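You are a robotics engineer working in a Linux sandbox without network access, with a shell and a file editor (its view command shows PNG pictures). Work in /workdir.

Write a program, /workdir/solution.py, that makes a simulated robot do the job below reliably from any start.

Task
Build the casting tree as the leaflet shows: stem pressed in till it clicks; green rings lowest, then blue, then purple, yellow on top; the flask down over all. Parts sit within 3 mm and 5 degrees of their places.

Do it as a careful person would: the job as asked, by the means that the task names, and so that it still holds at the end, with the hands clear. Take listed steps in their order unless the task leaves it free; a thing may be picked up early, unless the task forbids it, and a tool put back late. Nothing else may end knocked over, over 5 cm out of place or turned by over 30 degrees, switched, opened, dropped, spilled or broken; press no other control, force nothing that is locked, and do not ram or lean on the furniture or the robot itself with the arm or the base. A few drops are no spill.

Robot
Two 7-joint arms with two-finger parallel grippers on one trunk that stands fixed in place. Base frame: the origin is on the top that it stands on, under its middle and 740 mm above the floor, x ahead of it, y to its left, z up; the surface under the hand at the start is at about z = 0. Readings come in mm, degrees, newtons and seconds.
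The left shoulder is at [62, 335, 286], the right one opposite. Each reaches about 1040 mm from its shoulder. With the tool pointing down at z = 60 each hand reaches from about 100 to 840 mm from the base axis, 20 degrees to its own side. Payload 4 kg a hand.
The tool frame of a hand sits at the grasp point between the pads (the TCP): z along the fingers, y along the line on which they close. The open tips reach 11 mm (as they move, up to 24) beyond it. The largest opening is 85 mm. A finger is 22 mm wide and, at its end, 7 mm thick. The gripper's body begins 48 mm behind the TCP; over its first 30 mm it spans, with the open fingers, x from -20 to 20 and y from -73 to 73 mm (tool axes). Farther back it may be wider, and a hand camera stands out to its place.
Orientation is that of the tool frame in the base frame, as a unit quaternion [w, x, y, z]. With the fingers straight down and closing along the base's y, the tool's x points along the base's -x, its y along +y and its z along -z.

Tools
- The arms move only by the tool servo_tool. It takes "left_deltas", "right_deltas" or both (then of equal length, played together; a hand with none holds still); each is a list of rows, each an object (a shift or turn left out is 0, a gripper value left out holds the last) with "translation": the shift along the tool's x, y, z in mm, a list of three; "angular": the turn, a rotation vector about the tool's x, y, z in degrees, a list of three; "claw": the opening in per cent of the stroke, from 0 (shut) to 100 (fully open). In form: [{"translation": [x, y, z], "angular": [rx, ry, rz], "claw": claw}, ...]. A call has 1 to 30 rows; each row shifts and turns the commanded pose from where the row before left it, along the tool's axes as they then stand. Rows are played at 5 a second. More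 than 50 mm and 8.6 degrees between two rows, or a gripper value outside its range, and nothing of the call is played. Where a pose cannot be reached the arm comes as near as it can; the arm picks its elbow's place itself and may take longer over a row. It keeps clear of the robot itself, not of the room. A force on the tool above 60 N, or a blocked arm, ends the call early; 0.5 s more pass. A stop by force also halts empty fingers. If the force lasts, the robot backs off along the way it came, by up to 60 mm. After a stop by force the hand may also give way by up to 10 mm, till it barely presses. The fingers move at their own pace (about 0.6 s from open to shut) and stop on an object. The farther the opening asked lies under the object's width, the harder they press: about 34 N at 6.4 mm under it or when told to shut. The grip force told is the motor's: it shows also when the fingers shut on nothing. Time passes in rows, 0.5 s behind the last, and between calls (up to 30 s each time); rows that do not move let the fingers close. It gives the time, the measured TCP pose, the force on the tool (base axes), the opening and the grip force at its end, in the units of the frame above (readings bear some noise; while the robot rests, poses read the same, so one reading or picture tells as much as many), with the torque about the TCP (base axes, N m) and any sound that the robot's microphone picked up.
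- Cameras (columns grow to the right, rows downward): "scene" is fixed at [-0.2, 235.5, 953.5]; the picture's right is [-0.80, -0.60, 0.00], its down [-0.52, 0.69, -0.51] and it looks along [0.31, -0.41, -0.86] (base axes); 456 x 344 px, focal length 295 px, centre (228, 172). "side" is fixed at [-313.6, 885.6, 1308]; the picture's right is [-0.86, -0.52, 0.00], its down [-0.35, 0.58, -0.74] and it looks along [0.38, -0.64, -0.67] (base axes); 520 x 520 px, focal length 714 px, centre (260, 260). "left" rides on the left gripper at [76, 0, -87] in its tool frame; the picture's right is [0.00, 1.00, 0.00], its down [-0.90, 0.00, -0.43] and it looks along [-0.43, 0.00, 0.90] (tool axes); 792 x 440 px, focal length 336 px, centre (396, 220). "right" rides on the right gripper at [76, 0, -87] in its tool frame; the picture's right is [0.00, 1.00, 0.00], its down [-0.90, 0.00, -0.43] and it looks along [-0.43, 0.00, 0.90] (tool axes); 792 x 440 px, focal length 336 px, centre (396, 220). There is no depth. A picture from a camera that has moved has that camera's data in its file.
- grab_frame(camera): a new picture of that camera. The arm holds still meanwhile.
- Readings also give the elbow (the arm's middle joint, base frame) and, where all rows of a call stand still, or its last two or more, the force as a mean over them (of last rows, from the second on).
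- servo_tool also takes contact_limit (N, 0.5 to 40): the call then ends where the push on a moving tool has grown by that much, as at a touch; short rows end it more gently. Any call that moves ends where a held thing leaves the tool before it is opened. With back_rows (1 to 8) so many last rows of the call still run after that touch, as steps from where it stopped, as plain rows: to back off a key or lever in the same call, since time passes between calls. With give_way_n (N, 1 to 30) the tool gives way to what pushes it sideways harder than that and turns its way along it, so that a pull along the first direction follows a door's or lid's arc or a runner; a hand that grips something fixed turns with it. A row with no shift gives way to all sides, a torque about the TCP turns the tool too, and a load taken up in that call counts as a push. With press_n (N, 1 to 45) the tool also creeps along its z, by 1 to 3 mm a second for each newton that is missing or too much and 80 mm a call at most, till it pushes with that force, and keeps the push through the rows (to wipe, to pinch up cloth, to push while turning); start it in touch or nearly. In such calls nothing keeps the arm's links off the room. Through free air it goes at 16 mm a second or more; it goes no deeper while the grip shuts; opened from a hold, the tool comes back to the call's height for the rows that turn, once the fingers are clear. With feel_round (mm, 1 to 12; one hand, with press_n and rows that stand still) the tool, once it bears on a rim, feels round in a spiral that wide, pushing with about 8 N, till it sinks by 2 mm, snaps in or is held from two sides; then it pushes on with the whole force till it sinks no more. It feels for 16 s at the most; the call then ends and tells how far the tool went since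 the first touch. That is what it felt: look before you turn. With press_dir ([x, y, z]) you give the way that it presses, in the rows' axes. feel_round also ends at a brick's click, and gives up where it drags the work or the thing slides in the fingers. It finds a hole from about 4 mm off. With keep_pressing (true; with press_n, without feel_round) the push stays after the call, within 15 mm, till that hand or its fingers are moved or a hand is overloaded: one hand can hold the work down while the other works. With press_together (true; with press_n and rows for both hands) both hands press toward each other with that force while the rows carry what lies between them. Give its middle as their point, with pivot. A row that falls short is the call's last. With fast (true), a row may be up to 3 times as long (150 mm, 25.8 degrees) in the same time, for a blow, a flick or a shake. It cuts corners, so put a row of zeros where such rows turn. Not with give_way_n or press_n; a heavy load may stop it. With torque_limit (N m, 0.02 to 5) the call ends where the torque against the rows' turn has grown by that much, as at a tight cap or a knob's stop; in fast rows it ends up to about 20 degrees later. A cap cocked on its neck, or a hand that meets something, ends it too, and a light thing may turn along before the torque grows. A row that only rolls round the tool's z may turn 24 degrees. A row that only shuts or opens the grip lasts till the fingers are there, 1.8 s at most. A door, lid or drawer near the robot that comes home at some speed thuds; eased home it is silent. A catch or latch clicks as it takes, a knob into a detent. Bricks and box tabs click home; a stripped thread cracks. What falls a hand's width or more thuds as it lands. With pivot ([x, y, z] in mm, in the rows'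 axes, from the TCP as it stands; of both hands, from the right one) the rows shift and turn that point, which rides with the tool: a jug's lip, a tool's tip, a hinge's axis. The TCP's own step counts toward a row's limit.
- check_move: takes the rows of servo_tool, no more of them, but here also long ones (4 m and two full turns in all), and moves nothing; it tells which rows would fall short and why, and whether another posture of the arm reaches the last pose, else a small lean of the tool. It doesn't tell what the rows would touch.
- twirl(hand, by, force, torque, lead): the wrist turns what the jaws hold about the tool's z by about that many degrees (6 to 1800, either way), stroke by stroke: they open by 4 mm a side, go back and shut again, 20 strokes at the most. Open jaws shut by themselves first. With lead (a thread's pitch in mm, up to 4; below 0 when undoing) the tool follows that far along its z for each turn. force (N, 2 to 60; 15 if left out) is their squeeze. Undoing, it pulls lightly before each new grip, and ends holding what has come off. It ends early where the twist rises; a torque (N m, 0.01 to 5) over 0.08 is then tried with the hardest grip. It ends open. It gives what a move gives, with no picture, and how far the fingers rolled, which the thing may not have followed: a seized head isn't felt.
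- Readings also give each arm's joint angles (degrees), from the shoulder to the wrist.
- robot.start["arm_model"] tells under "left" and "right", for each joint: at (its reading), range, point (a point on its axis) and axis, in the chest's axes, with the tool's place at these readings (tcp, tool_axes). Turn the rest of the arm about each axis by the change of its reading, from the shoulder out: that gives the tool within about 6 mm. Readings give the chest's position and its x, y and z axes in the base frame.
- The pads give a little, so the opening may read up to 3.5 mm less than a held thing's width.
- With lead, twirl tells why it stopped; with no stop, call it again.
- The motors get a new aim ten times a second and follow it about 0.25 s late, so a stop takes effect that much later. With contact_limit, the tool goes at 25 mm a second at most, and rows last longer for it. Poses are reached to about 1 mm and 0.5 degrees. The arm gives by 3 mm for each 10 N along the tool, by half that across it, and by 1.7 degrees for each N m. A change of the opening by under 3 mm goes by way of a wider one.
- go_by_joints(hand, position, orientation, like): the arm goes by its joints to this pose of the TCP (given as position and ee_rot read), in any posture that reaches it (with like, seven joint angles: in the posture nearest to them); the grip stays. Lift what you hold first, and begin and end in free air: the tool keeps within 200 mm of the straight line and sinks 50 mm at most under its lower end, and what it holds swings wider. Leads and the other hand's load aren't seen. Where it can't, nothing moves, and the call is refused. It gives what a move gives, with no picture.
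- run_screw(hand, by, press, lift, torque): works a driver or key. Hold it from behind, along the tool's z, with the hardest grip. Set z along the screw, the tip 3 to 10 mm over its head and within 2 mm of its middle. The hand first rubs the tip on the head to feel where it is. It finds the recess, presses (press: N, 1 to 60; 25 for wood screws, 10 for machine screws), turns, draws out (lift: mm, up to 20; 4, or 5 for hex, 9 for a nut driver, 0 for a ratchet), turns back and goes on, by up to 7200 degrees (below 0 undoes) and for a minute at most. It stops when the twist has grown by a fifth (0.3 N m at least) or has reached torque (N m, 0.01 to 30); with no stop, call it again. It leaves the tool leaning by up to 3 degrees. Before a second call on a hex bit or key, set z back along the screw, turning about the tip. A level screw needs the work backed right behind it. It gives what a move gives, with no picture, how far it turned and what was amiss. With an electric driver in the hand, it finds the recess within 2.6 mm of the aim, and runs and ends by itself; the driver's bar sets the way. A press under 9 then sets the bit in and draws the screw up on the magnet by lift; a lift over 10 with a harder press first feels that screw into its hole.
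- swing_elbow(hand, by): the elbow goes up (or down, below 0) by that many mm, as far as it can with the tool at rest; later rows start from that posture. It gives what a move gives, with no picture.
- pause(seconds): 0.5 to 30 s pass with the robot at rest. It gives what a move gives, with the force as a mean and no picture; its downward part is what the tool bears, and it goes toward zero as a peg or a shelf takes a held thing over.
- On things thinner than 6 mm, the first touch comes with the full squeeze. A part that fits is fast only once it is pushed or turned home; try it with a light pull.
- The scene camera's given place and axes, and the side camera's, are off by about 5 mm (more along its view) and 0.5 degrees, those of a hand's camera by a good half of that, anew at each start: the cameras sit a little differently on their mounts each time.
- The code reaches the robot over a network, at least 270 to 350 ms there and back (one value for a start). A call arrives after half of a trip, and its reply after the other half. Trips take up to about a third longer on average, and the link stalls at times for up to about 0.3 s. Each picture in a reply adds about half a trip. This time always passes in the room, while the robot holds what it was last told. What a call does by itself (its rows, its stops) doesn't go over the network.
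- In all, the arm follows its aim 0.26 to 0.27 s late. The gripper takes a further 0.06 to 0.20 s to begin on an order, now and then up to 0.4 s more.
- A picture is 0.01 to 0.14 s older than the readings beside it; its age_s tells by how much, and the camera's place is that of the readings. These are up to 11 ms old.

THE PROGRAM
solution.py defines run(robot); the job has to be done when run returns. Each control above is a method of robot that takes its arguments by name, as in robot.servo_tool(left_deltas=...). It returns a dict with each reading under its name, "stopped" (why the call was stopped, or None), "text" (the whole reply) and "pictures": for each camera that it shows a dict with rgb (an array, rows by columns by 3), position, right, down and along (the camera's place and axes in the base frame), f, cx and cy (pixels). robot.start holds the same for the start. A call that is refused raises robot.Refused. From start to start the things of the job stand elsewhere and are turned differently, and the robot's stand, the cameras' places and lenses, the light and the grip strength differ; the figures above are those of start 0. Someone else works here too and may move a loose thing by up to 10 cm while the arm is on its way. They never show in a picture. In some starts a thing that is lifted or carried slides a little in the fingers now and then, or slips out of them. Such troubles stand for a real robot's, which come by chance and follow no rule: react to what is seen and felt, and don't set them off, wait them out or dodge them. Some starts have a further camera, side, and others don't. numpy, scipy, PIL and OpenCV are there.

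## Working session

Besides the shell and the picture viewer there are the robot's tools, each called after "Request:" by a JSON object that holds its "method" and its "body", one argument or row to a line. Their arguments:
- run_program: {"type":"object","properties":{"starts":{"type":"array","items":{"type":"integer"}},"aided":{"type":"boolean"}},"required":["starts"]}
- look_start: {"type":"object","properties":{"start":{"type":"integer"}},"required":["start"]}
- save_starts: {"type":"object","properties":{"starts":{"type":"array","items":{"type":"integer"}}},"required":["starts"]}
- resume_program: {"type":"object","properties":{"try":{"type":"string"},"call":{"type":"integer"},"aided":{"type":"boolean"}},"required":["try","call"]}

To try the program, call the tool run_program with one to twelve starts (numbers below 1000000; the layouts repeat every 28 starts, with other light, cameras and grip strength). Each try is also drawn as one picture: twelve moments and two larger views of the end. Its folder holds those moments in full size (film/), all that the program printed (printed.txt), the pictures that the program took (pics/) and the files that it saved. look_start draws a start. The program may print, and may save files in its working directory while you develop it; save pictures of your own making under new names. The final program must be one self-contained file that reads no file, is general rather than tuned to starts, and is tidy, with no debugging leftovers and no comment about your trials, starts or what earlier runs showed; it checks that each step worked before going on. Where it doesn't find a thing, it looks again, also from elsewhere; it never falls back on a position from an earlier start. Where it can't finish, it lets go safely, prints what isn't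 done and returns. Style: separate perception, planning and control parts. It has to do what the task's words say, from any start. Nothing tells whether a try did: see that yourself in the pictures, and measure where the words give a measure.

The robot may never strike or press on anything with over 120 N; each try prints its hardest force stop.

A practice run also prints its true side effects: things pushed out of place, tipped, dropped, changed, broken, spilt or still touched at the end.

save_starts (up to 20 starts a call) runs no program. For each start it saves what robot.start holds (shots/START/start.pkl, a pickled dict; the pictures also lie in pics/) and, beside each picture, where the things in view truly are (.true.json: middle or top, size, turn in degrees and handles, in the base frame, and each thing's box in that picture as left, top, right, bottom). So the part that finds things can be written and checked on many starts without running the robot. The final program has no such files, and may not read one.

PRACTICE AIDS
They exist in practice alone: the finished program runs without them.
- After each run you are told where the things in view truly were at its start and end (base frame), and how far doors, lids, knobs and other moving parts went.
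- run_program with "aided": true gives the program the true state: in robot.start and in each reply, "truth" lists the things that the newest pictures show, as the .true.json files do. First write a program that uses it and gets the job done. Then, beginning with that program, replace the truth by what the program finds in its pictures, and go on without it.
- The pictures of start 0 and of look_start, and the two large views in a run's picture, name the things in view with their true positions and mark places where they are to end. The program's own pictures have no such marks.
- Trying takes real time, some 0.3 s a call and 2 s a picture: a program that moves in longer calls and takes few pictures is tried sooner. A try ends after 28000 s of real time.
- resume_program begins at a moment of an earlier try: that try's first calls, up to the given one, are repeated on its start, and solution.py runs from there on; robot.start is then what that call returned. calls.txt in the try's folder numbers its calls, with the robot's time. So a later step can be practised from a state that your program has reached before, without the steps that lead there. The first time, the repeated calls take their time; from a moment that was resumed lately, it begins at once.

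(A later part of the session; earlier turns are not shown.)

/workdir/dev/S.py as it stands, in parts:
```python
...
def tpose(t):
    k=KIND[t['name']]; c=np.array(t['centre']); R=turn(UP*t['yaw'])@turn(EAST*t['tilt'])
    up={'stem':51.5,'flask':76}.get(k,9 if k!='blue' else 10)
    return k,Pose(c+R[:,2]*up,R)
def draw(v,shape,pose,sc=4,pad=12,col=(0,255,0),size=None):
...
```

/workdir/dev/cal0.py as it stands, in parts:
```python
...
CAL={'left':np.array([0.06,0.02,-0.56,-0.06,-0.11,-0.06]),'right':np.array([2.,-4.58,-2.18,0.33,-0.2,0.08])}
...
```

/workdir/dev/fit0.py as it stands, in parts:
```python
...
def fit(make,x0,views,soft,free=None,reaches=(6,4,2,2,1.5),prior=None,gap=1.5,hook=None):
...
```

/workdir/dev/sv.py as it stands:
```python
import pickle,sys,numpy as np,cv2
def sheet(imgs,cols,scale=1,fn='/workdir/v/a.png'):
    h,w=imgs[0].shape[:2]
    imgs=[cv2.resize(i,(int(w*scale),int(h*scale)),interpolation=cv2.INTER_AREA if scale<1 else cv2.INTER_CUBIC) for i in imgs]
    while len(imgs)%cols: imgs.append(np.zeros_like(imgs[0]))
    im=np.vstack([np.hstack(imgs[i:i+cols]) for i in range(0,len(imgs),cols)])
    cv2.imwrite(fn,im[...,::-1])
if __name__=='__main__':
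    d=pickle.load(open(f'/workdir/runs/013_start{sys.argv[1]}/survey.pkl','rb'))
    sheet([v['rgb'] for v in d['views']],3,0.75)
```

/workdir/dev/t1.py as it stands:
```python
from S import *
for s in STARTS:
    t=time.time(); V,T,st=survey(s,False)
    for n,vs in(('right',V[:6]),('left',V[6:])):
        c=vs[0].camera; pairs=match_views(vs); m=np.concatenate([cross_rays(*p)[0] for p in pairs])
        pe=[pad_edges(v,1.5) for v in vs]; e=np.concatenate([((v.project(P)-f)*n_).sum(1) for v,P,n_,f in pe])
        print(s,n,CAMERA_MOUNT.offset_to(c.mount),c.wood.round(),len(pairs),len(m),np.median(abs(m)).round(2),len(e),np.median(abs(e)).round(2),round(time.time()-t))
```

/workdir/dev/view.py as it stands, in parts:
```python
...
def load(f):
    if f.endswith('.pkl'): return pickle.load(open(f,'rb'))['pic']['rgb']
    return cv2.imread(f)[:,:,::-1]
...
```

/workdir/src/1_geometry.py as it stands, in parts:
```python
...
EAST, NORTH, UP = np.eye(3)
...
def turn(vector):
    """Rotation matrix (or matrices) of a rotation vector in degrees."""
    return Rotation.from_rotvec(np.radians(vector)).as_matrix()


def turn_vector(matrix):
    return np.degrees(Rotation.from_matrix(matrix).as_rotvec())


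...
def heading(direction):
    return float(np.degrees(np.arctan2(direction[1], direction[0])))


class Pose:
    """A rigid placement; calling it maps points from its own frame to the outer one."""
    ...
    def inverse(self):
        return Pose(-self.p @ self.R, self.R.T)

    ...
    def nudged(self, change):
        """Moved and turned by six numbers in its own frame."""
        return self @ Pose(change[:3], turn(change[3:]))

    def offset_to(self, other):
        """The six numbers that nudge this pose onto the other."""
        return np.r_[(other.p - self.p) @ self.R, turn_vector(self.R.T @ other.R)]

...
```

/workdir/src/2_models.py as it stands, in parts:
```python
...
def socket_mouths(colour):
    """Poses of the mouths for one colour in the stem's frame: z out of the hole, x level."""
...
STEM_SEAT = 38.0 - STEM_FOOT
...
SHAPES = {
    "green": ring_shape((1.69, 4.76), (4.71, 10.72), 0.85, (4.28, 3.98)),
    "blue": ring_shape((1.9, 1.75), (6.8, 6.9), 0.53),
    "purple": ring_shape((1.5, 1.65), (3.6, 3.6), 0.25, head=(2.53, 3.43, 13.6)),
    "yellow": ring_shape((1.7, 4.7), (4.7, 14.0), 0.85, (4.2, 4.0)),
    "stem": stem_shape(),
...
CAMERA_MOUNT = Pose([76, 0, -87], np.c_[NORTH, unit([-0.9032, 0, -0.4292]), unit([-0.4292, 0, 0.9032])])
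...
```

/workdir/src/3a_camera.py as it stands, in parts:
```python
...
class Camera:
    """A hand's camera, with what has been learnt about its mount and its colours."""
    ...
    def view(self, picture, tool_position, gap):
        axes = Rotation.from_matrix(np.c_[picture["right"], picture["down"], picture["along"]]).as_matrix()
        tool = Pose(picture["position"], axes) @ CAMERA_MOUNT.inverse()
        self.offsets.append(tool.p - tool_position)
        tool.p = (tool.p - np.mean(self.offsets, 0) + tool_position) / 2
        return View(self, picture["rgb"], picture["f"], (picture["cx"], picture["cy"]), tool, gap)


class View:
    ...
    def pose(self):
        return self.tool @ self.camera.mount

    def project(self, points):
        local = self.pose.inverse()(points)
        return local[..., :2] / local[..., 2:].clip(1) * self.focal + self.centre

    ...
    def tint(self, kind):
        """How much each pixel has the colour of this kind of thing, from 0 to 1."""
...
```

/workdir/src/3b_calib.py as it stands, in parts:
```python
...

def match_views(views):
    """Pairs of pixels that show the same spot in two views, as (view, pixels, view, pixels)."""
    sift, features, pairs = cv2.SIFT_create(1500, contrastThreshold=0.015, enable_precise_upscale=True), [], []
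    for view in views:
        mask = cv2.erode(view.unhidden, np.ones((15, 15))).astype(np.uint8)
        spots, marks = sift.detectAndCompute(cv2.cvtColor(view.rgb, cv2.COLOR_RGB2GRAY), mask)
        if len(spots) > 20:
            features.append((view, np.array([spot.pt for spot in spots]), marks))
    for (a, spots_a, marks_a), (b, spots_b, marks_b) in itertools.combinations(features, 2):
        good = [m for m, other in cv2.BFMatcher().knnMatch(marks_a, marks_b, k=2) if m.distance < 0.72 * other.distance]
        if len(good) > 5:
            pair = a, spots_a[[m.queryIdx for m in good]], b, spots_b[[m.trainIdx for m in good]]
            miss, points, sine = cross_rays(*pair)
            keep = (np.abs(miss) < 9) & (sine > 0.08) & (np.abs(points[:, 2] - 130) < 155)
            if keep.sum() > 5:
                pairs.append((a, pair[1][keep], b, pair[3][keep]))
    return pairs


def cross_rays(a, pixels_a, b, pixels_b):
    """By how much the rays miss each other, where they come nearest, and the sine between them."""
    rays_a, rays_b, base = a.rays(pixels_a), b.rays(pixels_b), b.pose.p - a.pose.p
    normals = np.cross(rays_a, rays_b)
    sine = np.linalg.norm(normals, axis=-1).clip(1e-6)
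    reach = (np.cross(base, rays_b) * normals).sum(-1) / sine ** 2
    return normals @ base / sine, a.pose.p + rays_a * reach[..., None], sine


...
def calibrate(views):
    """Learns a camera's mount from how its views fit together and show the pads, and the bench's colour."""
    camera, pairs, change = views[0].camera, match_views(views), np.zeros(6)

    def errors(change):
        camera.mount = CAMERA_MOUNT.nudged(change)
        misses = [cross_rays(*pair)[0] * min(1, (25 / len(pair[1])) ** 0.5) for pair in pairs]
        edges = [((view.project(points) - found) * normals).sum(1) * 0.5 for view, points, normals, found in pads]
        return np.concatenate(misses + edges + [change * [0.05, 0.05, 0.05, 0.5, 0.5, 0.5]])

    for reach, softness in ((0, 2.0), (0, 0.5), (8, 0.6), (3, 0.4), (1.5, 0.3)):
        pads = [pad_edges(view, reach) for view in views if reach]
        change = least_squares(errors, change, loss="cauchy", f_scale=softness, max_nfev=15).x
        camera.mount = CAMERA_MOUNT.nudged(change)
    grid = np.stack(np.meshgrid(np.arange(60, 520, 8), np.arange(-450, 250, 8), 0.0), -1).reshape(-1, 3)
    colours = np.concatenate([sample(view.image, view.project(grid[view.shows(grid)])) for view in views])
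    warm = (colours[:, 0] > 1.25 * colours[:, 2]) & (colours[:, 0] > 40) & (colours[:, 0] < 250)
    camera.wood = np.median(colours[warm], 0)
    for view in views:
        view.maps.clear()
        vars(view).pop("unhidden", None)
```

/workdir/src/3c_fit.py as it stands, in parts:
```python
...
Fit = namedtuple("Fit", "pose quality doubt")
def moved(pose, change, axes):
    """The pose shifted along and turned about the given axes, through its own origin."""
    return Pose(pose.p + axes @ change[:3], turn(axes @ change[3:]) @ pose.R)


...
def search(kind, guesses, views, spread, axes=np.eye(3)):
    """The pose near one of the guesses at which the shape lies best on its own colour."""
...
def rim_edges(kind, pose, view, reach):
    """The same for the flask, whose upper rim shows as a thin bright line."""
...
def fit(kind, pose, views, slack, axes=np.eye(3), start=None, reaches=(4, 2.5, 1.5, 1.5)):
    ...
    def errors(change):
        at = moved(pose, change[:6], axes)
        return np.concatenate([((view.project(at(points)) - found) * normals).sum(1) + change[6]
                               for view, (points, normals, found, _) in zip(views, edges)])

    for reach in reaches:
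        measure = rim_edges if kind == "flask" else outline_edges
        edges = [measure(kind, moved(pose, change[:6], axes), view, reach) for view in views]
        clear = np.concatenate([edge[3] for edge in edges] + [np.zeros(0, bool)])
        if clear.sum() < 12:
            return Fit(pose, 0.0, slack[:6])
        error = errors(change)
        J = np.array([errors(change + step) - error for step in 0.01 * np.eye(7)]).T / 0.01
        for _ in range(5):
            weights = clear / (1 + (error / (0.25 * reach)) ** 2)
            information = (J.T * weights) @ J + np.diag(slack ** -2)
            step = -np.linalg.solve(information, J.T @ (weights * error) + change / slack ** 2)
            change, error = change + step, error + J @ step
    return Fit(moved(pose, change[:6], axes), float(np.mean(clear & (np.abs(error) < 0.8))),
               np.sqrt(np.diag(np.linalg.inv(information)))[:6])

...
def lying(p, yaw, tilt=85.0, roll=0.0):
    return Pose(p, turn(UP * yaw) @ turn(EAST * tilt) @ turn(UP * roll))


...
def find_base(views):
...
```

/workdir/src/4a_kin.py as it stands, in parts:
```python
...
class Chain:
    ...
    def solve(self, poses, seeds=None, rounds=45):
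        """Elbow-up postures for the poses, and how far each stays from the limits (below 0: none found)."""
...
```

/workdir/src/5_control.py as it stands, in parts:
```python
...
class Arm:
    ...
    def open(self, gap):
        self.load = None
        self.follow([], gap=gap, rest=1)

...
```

```bash
cd /workdir/dev; cat cal0.py; ls ../runs/009_start0/*.pkl ../runs/010_start0/*.pkl ../runs/011_start0/*.pkl ../runs/012_start0/*.pkl | xargs -n1 basename | tr '\n' ' '; cat >> S.py <<'E'
def old(f,name,_c={}):
    """a start-0 close-up"""
    import cal0
    d=pickle.load(open('/workdir/runs/'+f+'.pkl','rb')); L=d['last']
    if name not in _c:
        _c[name]=Camera(); _c[name].mount=CAMERA_MOUNT.nudged(np.array(cal0.CAL[name][:6]))
        fs=sorted(glob.glob(f'/workdir/runs/007_start0/{name[0]}[0-9]*.pkl')); vs=[]
        for g in fs[:8]:
            e=pickle.load(open(g,'rb')); vs.append(_c[name].view(e['pic'],np.array(e['last'][name+'_position']),e['last'][name+'_finger_gap']))
        calibrate(vs); print(name,CAMERA_MOUNT.offset_to(_c[name].mount),_c[name].wood)
    v=_c[name].view(d['pic'],np.array(L[name+'_position']),L[name+'_finger_gap']); v.truth=d['reply'].get('truth'); return v
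E
sed -i '/import cal0/d; s/; _c\[name\].mount=CAMERA_MOUNT.nudged(np.array(cal0.CAL\[name\]\[:6\]))//' S.py
cat > t4.py <<'E'
from S import *
Y=[old(f'009_start0/y{i}','right') for i in range(4)]
P=search('yellow',[lying([152,-209,4.5],y) for y in range(0,360,20)],Y,np.array([4,4,2,5,5,12.]))
f=fit('yellow',P,Y,[3,3,3,5,5,5]); print(f.pose.p,f.pose.R,f.quality,f.doubt)
sheet([draw(v,SHAPES['yellow'],f.pose,size=440) for v in Y],4)
E
python3 t4.py
```

```text
from fit0 import *
CAL={'left':np.array([0.06,0.02,-0.56,-0.06,-0.11,-0.06]),'right':np.array([2.,-4.58,-2.18,0.33,-0.2,0.08])}
BIAS={'left':np.array([-0.7,1.5,-0.93]),'right':np.array([-0.45,0.53,-0.2])}
def V0(f,h):
    v=View(f); v.p0=v.p0-BIAS[h]; v.setcal(CAL[h]); return v
f0.pkl f1.pkl f2.pkl f3.pkl g0.pkl g1.pkl g2.pkl g3.pkl g4.pkl g5.pkl p0.pkl p1.pkl p2.pkl p3.pkl p4.pkl y0.pkl y1.pkl y2.pkl y3.pkl at.pkl grip.pkl in.pkl lift.pkl out.pkl over.pkl pre.pkl t0.pkl t1.pkl t2.pkl t3.pkl in.pkl in2.pkl out.pkl t0.pkl t1.pkl t2.pkl cam.pkl fat.pkl fin.pkl flift.pkl flow.pkl fmid.pkl fout.pkl fover.pkl fpre.pkl front0.pkl front100.pkl front35.pkl side100.pkl side35.pkl right [  0.96  -2.08 170.67   0.49  -0.19  -0.18] [137.88 122.53  98.44]
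[ 174.1  -207.03    8.27] [[ 0.1   0.14 -0.98]
 [-0.99 -0.12 -0.12]
 [-0.14  0.98  0.13]] 0.0 [3. 3. 3. 5. 5. 5.]
```

View /workdir/v/a.png

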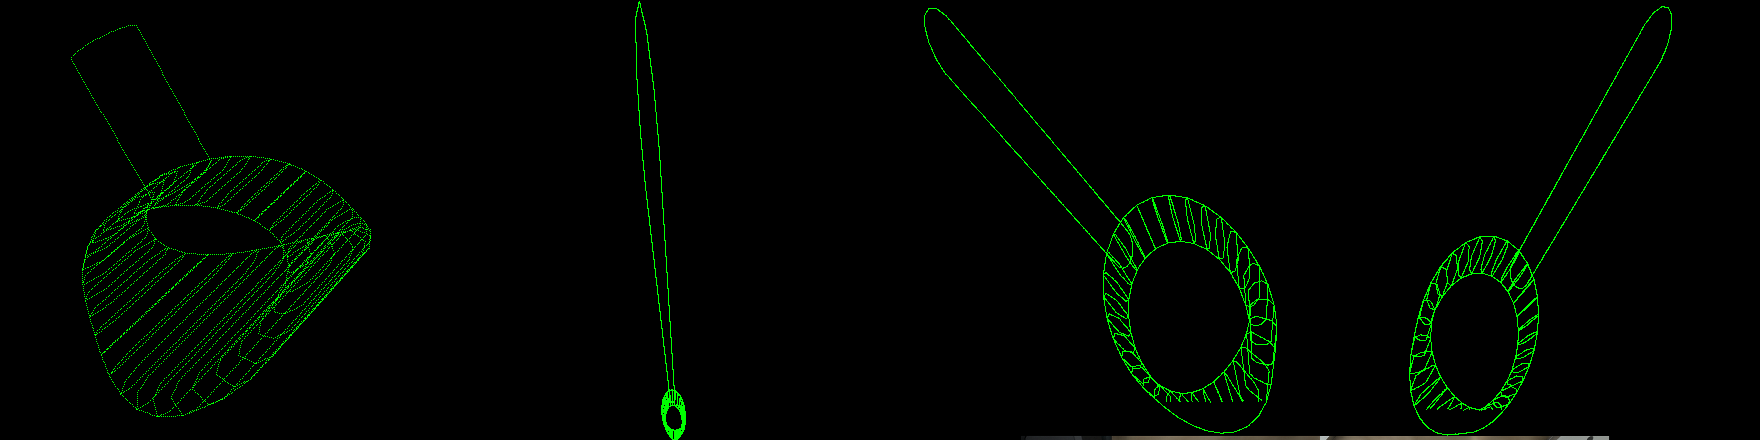

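```bash
cd /workdir; python3 - <<'E'
p='src/3b_calib.py'; s=open(p).read()
s=s.replace('''def match_views(views):''','''def settle(errors, change, slack, softness, trusted=True):
    """One round of robust least squares. Slack is the plausible size of each unknown."""
    error = errors(change)
    J = np.array([errors(change + step) - error for step in 0.01 * np.eye(len(change))]).T / 0.01
    for _ in range(6):
        weights = trusted / (1 + (error / softness) ** 2)
        information = (J.T * weights) @ J + np.diag(slack ** -2.0)
        step = -np.linalg.solve(information, J.T @ (weights * error) + change / slack ** 2)
        change, error = change + step, error + J @ step
    return change, error, np.sqrt(np.diag(np.linalg.inv(information)))


def match_views(views):''')
s=s.replace('''(np.abs(miss) < 9) & (sine''','''(np.abs(miss) < 7) & (sine''')
s=s.replace('''"""By how much the rays miss each other, where''','''"""By how many pixels the rays miss each other, where''')
s=s.replace('''    return normals @ base / sine, a.pose.p + rays_a * reach[..., None], sine
''','''    points = a.pose.p + rays_a * reach[..., None]
    distance = np.hypot(reach, np.linalg.norm(points - b.pose.p, axis=-1))
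    return normals @ base / sine * a.focal / distance, points, sine
''')
s=s.replace('''        misses = [cross_rays(*pair)[0] * min(1, (25 / len(pair[1])) ** 0.5) for pair in pairs]
''','''        misses = [cross_rays(*pair)[0] * min(1, (25 / len(pair[1])) ** 0.5) * 1.5 for pair in pairs]
''')
s=s.replace('''np.concatenate(misses + edges + [change * [0.05, 0.05, 0.05, 0.5, 0.5, 0.5]])''','''np.concatenate(misses + edges + [np.zeros(1)])''')
s=s.replace('''        change = least_squares(errors, change, loss="cauchy", f_scale=softness, max_nfev=15).x
''','''        change = settle(errors, change, np.array([6, 6, 6, 0.6, 0.6, 0.6]), softness)[0]
''')
s=s.replace("((0, 2.0), (0, 0.5), (8, 0.6), (3, 0.4), (1.5, 0.3))","((0, 2.0), (0, 0.6), (12, 0.8), (6, 0.6), (3, 0.4), (1.5, 0.4))")
open(p,'w').write(s)
p='src/3c_fit.py'; s=open(p).read()
a=s.index("        error = errors(change)\n"); b=s.index("# ====",a)
s=s[:a]+'''        change, error, doubt = settle(errors, change, slack, 0.25 * reach, clear)
    return Fit(moved(pose, change[:6], axes), float(np.mean(clear & (np.abs(error) < 0.8))), doubt[:6])


'''+s[b:]
open(p,'w').write(s)
E
sed -i '/least_squares/d' src/1_geometry.py; cd dev; export OMP_NUM_THREADS=1 OPENBLAS_NUM_THREADS=1; python3 t4.py & python3 t1.py | cut -c1-110; wait
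```

```text
right [ 1.93 -4.47 -1.79  0.35 -0.18  0.07] [139.16 123.93 100.09]
[ 152.92 -209.24    6.08] [[ 0.09  0.12 -0.99]
 [-1.   -0.   -0.09]
 [-0.01  0.99  0.12]] 0.7573415765069552 [0.11 0.05 0.19 1.   0.64 0.28]
2 right [-0.92  1.4   0.41 -0.18 -0.32 -0.01] [192. 165. 130.] 15 391 0.22 1277 0.14 9
2 left [ 0.88  1.02  4.5  -0.17  0.   -0.08] [152. 134. 107.] 15 341 0.27 1339 0.14 11
3 right [-0.31 -1.34  1.47 -0.14 -0.07 -0.04] [197. 166. 123.] 14 435 0.22 1236 0.1 6
3 left [-2.75  0.68  1.56 -0.02 -0.37  0.22] [199. 164. 123.] 15 604 0.19 1275 0.09 8
6 right [-1.79 -1.45 -5.21  0.    0.2   0.08] [163. 139. 107.] 14 345 0.24 1158 0.09 5
6 left [-1.44 -1.27  0.87  0.27  0.08  0.01] [158. 136. 103.] 14 412 0.2 1281 0.09 7
7 right [ 1.99 -0.39 -1.6   0.08  0.23  0.22] [154. 125.  92.] 13 296 0.34 1257 0.13 6
7 left [-1.74 -2.38 -2.49  0.04 -0.04 -0.07] [169. 136. 101.] 15 476 0.26 1256 0.1 8
8 right [-1.2  -1.36  1.05  0.17 -0.04 -0.02] [190. 161. 123.] 15 379 0.22 1232 0.15 6
8 left [ 0.35  0.7   0.28  0.16  0.02 -0.2 ] [190. 160. 121.] 14 597 0.25 1252 0.09 8
10 right [ 0.1   0.39  2.34  0.19  0.25 -0.05] [199. 166. 127.] 15 466 0.19 1312 0.09 6
10 left [-2.44 -1.6  -4.17  0.17 -0.16  0.01] [188. 155. 118.] 15 356 0.27 1223 0.12 7
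11 right [ 0.5   1.35 -2.63  0.14  0.42  0.32] [180. 147. 110.] 14 285 0.34 1232 0.14 5
11 left [ 2.02 -2.61 -0.17  0.31 -0.01  0.05] [159. 132. 100.] 14 341 0.26 1254 0.13 6
12 right [ 0.19 -1.2  -0.39  0.39 -0.12  0.15] [198. 159. 108.] 15 396 0.19 1255 0.13 6
12 left [-0.92  0.57  0.52  0.11  0.1  -0.07] [198. 172. 126.] 15 465 0.25 1285 0.13 7
18 right [-0.36 -1.71  1.01  0.04 -0.13 -0.2 ] [152. 123.  87.] 15 410 0.32 1242 0.1 6
18 left [ 1.03 -3.55 -2.05 -0.08 -0.45  0.36] [135. 107.  78.] 15 334 0.31 1239 0.11 8
23 right [-1.95  0.29 -3.69 -0.14  0.32  0.03] [157. 125.  90.] 15 328 0.21 1168 0.09 5
23 left [-1.44 -1.53  8.59 -0.03  0.14  0.08] [123. 118.  92.] 15 301 0.33 1393 0.09 6
25 right [ 0.44 -2.03  3.48 -0.04  0.13 -0.21] [154. 123.  90.] 13 261 0.26 1278 0.12 6
25 left [ 2.06 -1.57  3.51 -0.07  0.03  0.08] [152. 122.  87.] 15 486 0.23 1329 0.09 7
27 right [ 1.47  1.57  2.12 -0.07 -0.2   0.17] [155. 125.  92.] 14 393 0.17 1270 0.11 6
27 left [-0.74 -3.75 -0.53  0.11 -0.23  0.32] [160. 137. 104.] 15 541 0.23 1250 0.1 7
```

View /workdir/v/a.png

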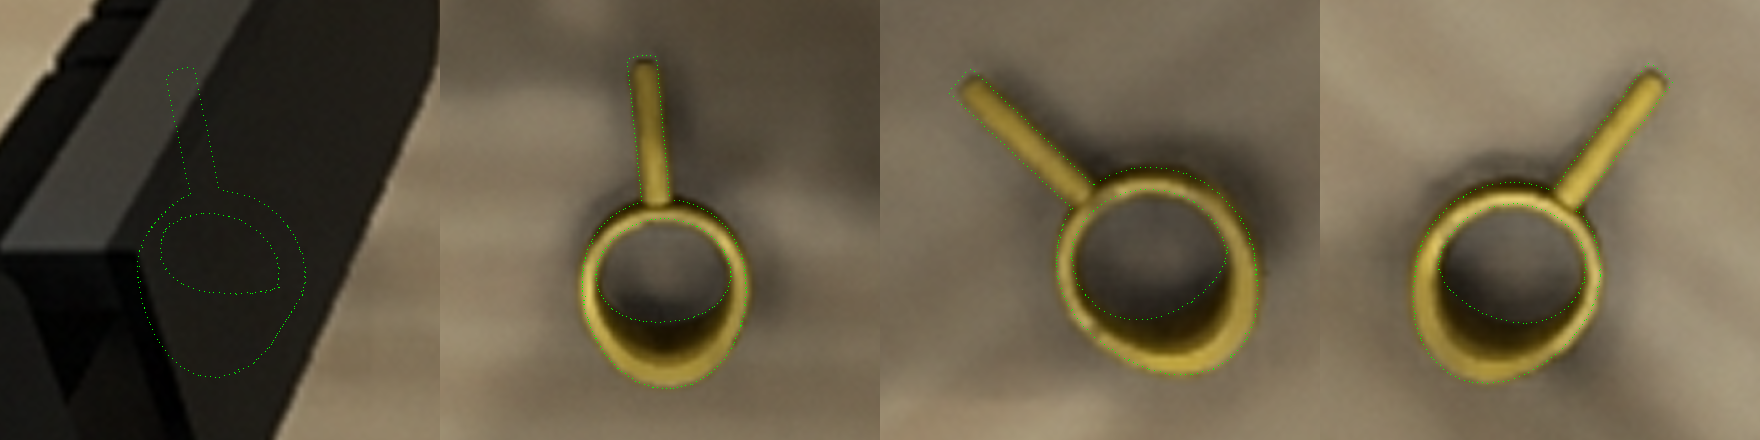

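```bash
cd /workdir/dev; sed -n 1,60p e7.py | cut -c1-220 | head -40; cat > t5.py <<'E'
from S import *
D='010_start0/'
Tv=[old(D+f't{i}','left') for i in range(4)]
print([t for t in Tv[0].truth if 'stem' in t['name']])
b=find_base(Tv); print(b.pose.p,heading(b.pose.R[:,0]),b.quality)
P=b.pose@Pose(UP*STEM_SEAT); t=time.time()
f=fit('stem',P,Tv,[2,2,2,2,2,3]); print(f.pose.p,turn_vector(f.pose.R),f.quality,f.doubt,time.time()-t); S0=f.pose
for v in Tv:
    g=fit('stem',S0,[v],[.5,.5,.5,.3,.3,.5]); print(S0.offset_to(g.pose),g.quality)
out=[]
for n in('grip','lift','over'):
    v=old(D+n,'left'); G=v.tool@Pose([0,0,17],turn(NORTH*20)@np.array([[0,1,0],[1,0,0],[0,0,-1.]]))
    Gs=[v.tool@Pose([0,0,17],turn(NORTH*a)@np.array([[0,1,0],[1,0,0],[0,0,-1.]])) for a in(20,-20)]
    t=time.time(); P=search('green',Gs,[v],np.array([3,.3,3,5,8,3]),v.tool.R); f=fit('green',P,[v],[2,.3,2,4,8,3],v.tool.R)
    h=v.tool.inverse()@f.pose; print(n,h.p,h.axis,h([0,0,-31]),f.quality,f.doubt,time.time()-t)
    out.append(draw(v,SHAPES['green'],f.pose,size=440))
    if n=='over':
        g=fit('stem',S0,[v],[.5,.5,.5,.3,.3,.5]); print(S0.offset_to(g.pose),g.quality); out.append(draw(v,SHAPES['stem'],g.pose,size=440))
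        print([ (g.pose@m).inverse()(f.pose([0,0,-31])) for m in socket_mouths('green')])
        tints=[np.dstack([v.tint(k)[150:370,286:506]*255]*3).astype(np.uint8) for k in('green','stem','base','wood')]
sheet(out+[cv2.resize(t,(440,440)) for t in tints],4)
E
python3 t5.py
```

```text
def trn(b,name,near,r=40):
    for t in b.last['truth']:
        if name in t['name'] and np.linalg.norm(np.array(t['centre'])-near)<r: print('   T',t['name'],t['centre'],t['yaw'],t['tilt'],t['foot_top_z'],t['size'])
def ringtool(C,up,plane,al,flip,back=17):
    # C ring centre, up ring axis (away from peg), plane: tangential direction; al: angle; flip camera side
    n=np.cross(plane,up); z=-(np.cos(np.radians(al))*up-np.sin(np.radians(al))*n); y=plane*flip; x=np.cross(y,z)
    return C-z*back,np.c_[x,y,z]
def socket(B,tier,az):
    e=np.array([np.cos(np.radians(az)),np.sin(np.radians(az)),0]); a=e*np.sin(np.radians(40))+[0,0,np.cos(np.radians(40))]
    return B+e*15.9+[0,0,38+39.6+27*tier],a,np.cross([0,0,1.],e)
def run(robot):
    b=Bot2(robot) if 'arm_model' in robot.start else None
    np.set_printoptions(suppress=True); h='right'
    B=np.array([348.8,-149.95,0]); Z=np.array([0,0,1.])
    b.claw(h,100)
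    for i,(yaw,tilt,d) in enumerate([(45,45,170),(90,50,170),(135,45,170),(180,50,170)]):
        Rz=rv([0,0,yaw+180]); al=Rz@np.array([np.sin(np.radians(tilt)),0,-np.cos(np.radians(tilt))])
        Rz=rv([0,0,yaw]); al=Rz@np.array([np.sin(np.radians(tilt)),0,-np.cos(np.radians(tilt))])
        p,R=look_pose(B+[0,0,110],al,d,Rz@[1,0,0])
        if i==0: b.goto(h,p,R,240)
        else: b.move(h,p,R)
        b.grab(h,f't{i}')
    C=np.array([164,-11,35.]); pl=rv([0,0,-101])@[1,0,0]
    p,R=ringtool(C,Z,pl,20,1); print(R)
    b.goto(h,p+[0,0,60],R,240); b.claw(h,38); b.grab(h,'pre')
    b.move(h,p,R); b.grab(h,'at'); b.claw(h,0); show(b,h,'grip'); b.grab(h,'grip'); trn(b,'signet',C)
    for k in range(5):
        b.servo(h,b.rows(*b.cmd[h],b.cmd[h][0]+[0,0,3],R)+[{},{}]); show(b,h,f'up{k}')
    b.move(h,p+[0,0,100],R); b.grab(h,'lift'); trn(b,'signet',C+[0,0,100])
    M,a,t=socket(B,0,-135)
    p,R=ringtool(M+a*36,a,t,20,1); print(R)
    b.goto(h,p+a*40,R,240); b.move(h,p,R); b.grab(h,'over'); trn(b,'signet',M+a*36)
    for k in range(22):
        b.servo(h,b.rows(*b.cmd[h],b.cmd[h][0]-a*(3 if k==0 else 1),R)+[{},{}]); show(b,h,f'in{k}')
        d=b.pose(h)[0]-p; print('     along',round(d@a+5,1),'lat',np.round([d@t,d@np.cross(t,a)],2),'Fa',round(np.array(b.last[h+'_mean force'])@a,1))
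        if np.linalg.norm(b.last[h+'_force'])>10: break
    b.grab(h,'in'); trn(b,'signet',M+a*20)
    b.claw(h,36); show(b,h,'open')
    b.move(h,b.cmd[h][0]-R[:,2]*50,R); b.grab(h,'out'); trn(b,'signet',M+a*20)
left [ 0.02  0.15 -0.03 -0.02 -0.1  -0.07] [125.75 112.5   89.  ]
[{'name': 'wax stem', 'centre': [349.0, -150.0, 96.0], 'size': [38.0, 40.0, 116.0], 'yaw': -90.0, 'tilt': 0, 'foot_top_z': [38.0, 154.0]}, {'name': 'stem rest', 'centre': [419.0, 0.0, 9.0], 'size': [60.0, 60.0, 18.0], 'yaw': -90.0, 'tilt': 0, 'foot_top_z': [0.0, 18.0]}]
[684.79 262.4    0.04] -2.489319445505264 0.09375
[684.92 262.23 147.54] [ 0.06  0.05 -2.49] 0.0 [2. 2. 2. 2. 2. 3.] 1.040680170059204
[0. 0. 0. 0. 0. 0.] 0.0
[0. 0. 0. 0. 0. 0.] 0.0
[0. 0. 0. 0. 0. 0.] 0.0
[0. 0. 0. 0. 0. 0.] 0.0
grip [-7.54 -1.75 17.8 ] [-0.36  0.04 -0.93] [ 3.72 -3.11 46.65] 0.8087774294670846 [0.34 0.04 0.41 0.47 0.63 0.63] 0.23588848114013672
lift [-7.52 -1.59 17.68] [-0.34  0.05 -0.94] [ 3.09 -3.16 46.76] 0.665625 [0.41 0.06 0.5  0.46 0.82 0.99] 0.2188718318939209
over [-7.41  0.18 26.25] [ 0.3   0.12 -0.95] [-16.7   -3.55  55.59] 0.192090395480226 [1.07 0.17 1.33 0.85 0.84 1.63] 0.21701359748840332
[0. 0. 0. 0. 0. 0.] 0.0
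[array([-275.11,  220.48,    3.58]), array([148.2 , 316.27, -79.68]), array([275.11,  -3.21, 198.04]), array([-148.2,  -99. ,  281.3])]
```

View /workdir/v/a.png

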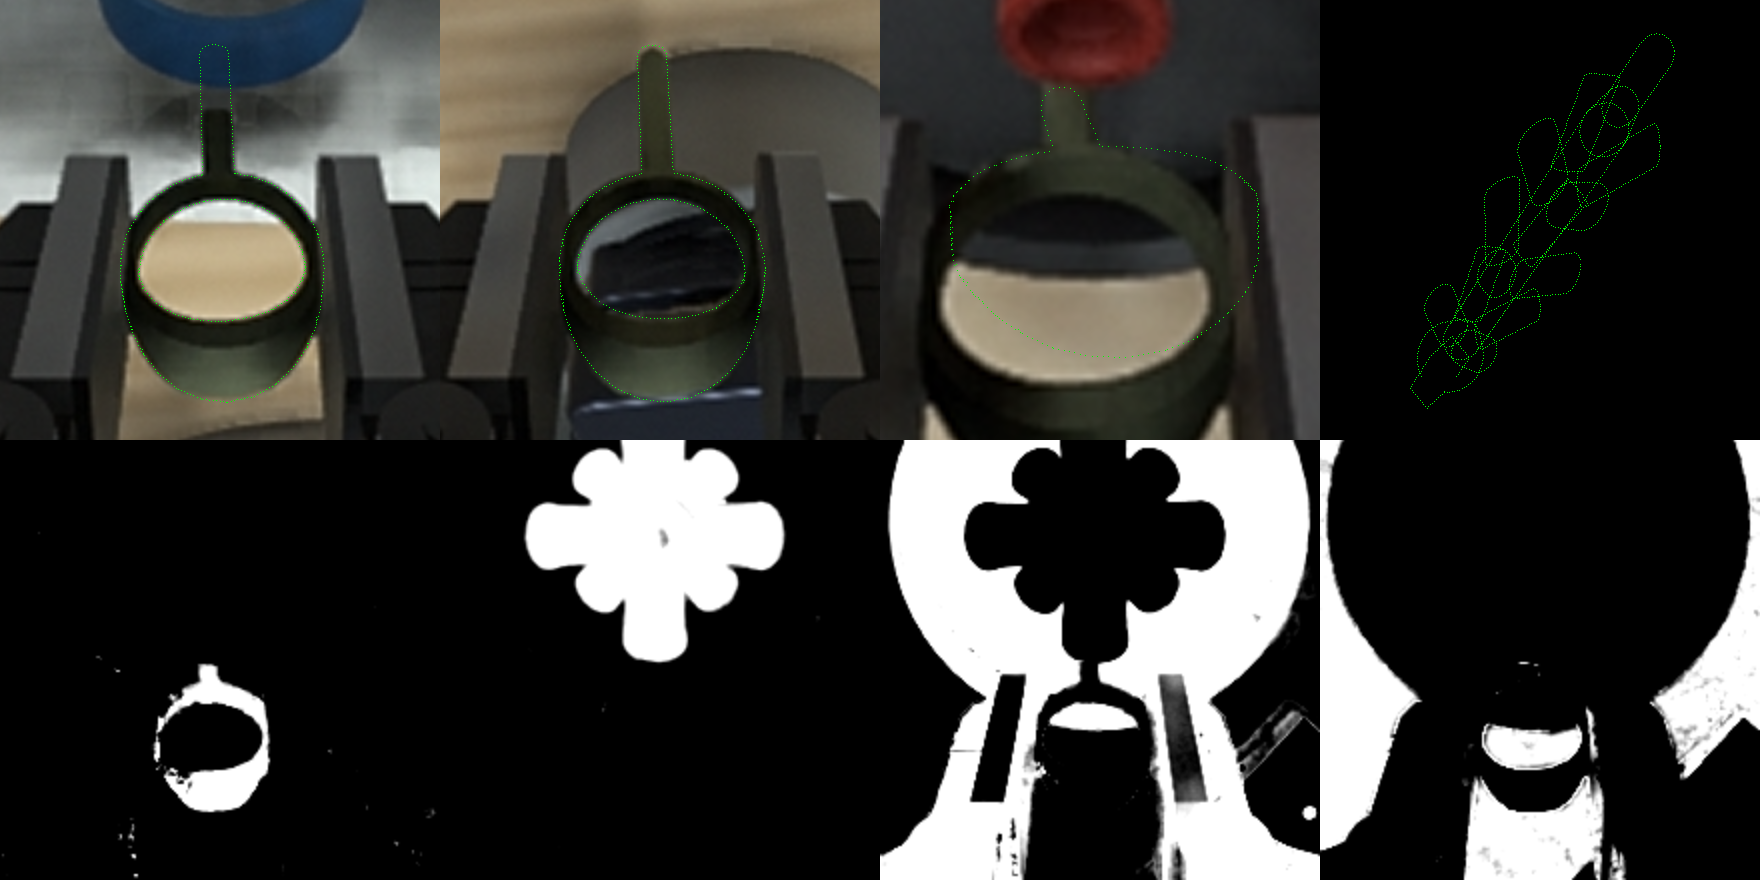

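```bash
cd /workdir/dev; sed -i "s/'left'/'right'/g" t5.py; python3 t5.py; cat > t6.py <<'E'
from S import *
D='012_start0/'; out=[]
for n,h in(('fpre','right'),('fat','right'),('flift','right'),('fover','right'),('fmid','right'),('fout','right')):
    v=old(D+n,h); T=[t for t in v.truth if 'flask' in t['name']]
    if not T: continue
    k,P=tpose(T[0]); P=Pose(P.p); f=fit('flask',P,[v],[4,4,2,2,2,0],reaches=(12,6,3,1.5,1.5)); print(n,P.p,T[0]['tilt'],f.pose.p,f.pose.axis*57.3,f.quality,f.doubt,v.tool.inverse()(f.pose.p))
    im=v.rgb.copy(); pts,nr,fd,cl=rim_edges('flask',f.pose,v,1.5)
    for p,c in zip(v.project(f.pose(pts)).round().astype(int),cl): im[p[1]%440,p[0]%792]=(0,255,0) if c else (255,0,0)
    out.append(im)
sheet(out,3,0.75)
E
python3 t6.py
```

```text
right [ 1.93 -4.47 -1.79  0.35 -0.18  0.07] [139.16 123.93 100.09]
[{'name': 'wax stem', 'centre': [349.0, -150.0, 96.0], 'size': [38.0, 40.0, 116.0], 'yaw': -90.0, 'tilt': 0, 'foot_top_z': [38.0, 154.0]}, {'name': 'stem rest', 'centre': [419.0, 0.0, 9.0], 'size': [60.0, 60.0, 18.0], 'yaw': -90.0, 'tilt': 0, 'foot_top_z': [0.0, 18.0]}]
[ 348.72 -149.98    0.19] -0.025883532188260512 0.801308744794765
[ 348.84 -149.99  147.56] [0.08 0.06 0.37] 0.8452702702702702 [0.04 0.04 0.04 0.05 0.05 0.17] 0.33004307746887207
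[ 0.07  0.16 -0.01 -0.01 -0.01 -0.08] 0.8315217391304348
[ 0.04  0.07 -0.07 -0.01  0.05 -0.11] 0.8840970350404312
[-0.12  0.03 -0.   -0.04  0.07 -0.06] 0.8532608695652174
[-0.05 -0.02 -0.21 -0.06  0.02 -0.13] 0.8793565683646113
grip [-1.54 -0.08 18.2 ] [-0.36  0.04 -0.93] [ 9.71 -1.4  47.06] 0.8351648351648352 [0.34 0.04 0.42 0.41 0.61 0.65] 0.21723055839538574
lift [-1.54 -0.22 18.14] [-0.35  0.04 -0.94] [ 9.24 -1.33 47.19] 0.7749077490774908 [0.39 0.05 0.48 0.38 0.8  0.77] 0.21425080299377441
over [-0.79  0.   19.84] [ 0.19  0.05 -0.98] [-6.68 -1.64 50.24] 0.18686868686868688 [0.87 0.13 1.15 0.44 0.73 1.34] 0.19424962997436523
[ 0.01  0.    0.13 -0.08 -0.03 -0.1 ] 0.9513677811550152
[array([-33.53,   9.85, -16.94]), array([  2.7 ,  33.11, -37.17]), array([ 33.53,   5.77, -13.4 ]), array([ -2.7 , -17.49,   6.82])]
right [ 1.93 -4.47 -1.79  0.35 -0.18  0.07] [139.16 123.93 100.09]
fpre [ 492. -448.  152.] 0 [ 491.95 -448.01  152.72] [-0.36 -0.39 57.3 ] 0.5966850828729282 [0.24 0.24 0.7  0.32 0.65 0.  ] [ 0.59 49.48 46.73]
fat [ 492. -448.  152.] 0 [ 492.84 -448.42  154.26] [-0.64 -1.46 57.28] 0.5060975609756098 [0.14 0.16 0.22 0.26 0.16 0.  ] [-0.05 48.98 -5.44]
flift [ 494.45 -447.75  209.99] 1 [ 493.48 -450.14  212.16] [-1.28 -0.61 57.28] 0.5902777777777778 [0.18 0.17 0.33 0.3  0.25 0.  ] [ 1.01 48.88 -4.12]
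fover [ 350.45 -148.75  350.99] 1 [ 349.02 -150.29  351.52] [-0.96 -0.73 57.29] 0.7412587412587412 [0.17 0.16 0.31 0.23 0.24 0.  ] [ 0.58 49.46 -2.9 ]
fmid [ 350.45 -149.75  260.99] 1 [ 349.49 -151.24  261.56] [-0.91 -1.59 57.27] 0.6549295774647887 [0.16 0.16 0.31 0.27 0.25 0.  ] [ 0.69 49.39 -3.74]
fout [ 350. -150.  186.] 0 [ 350.26 -150.71  186.88] [ 0.09 -0.4  57.3 ] 0.7981220657276995 [0.18 0.24 0.59 0.28 0.35 0.  ] [ 0.78 49.32 81.76]
```

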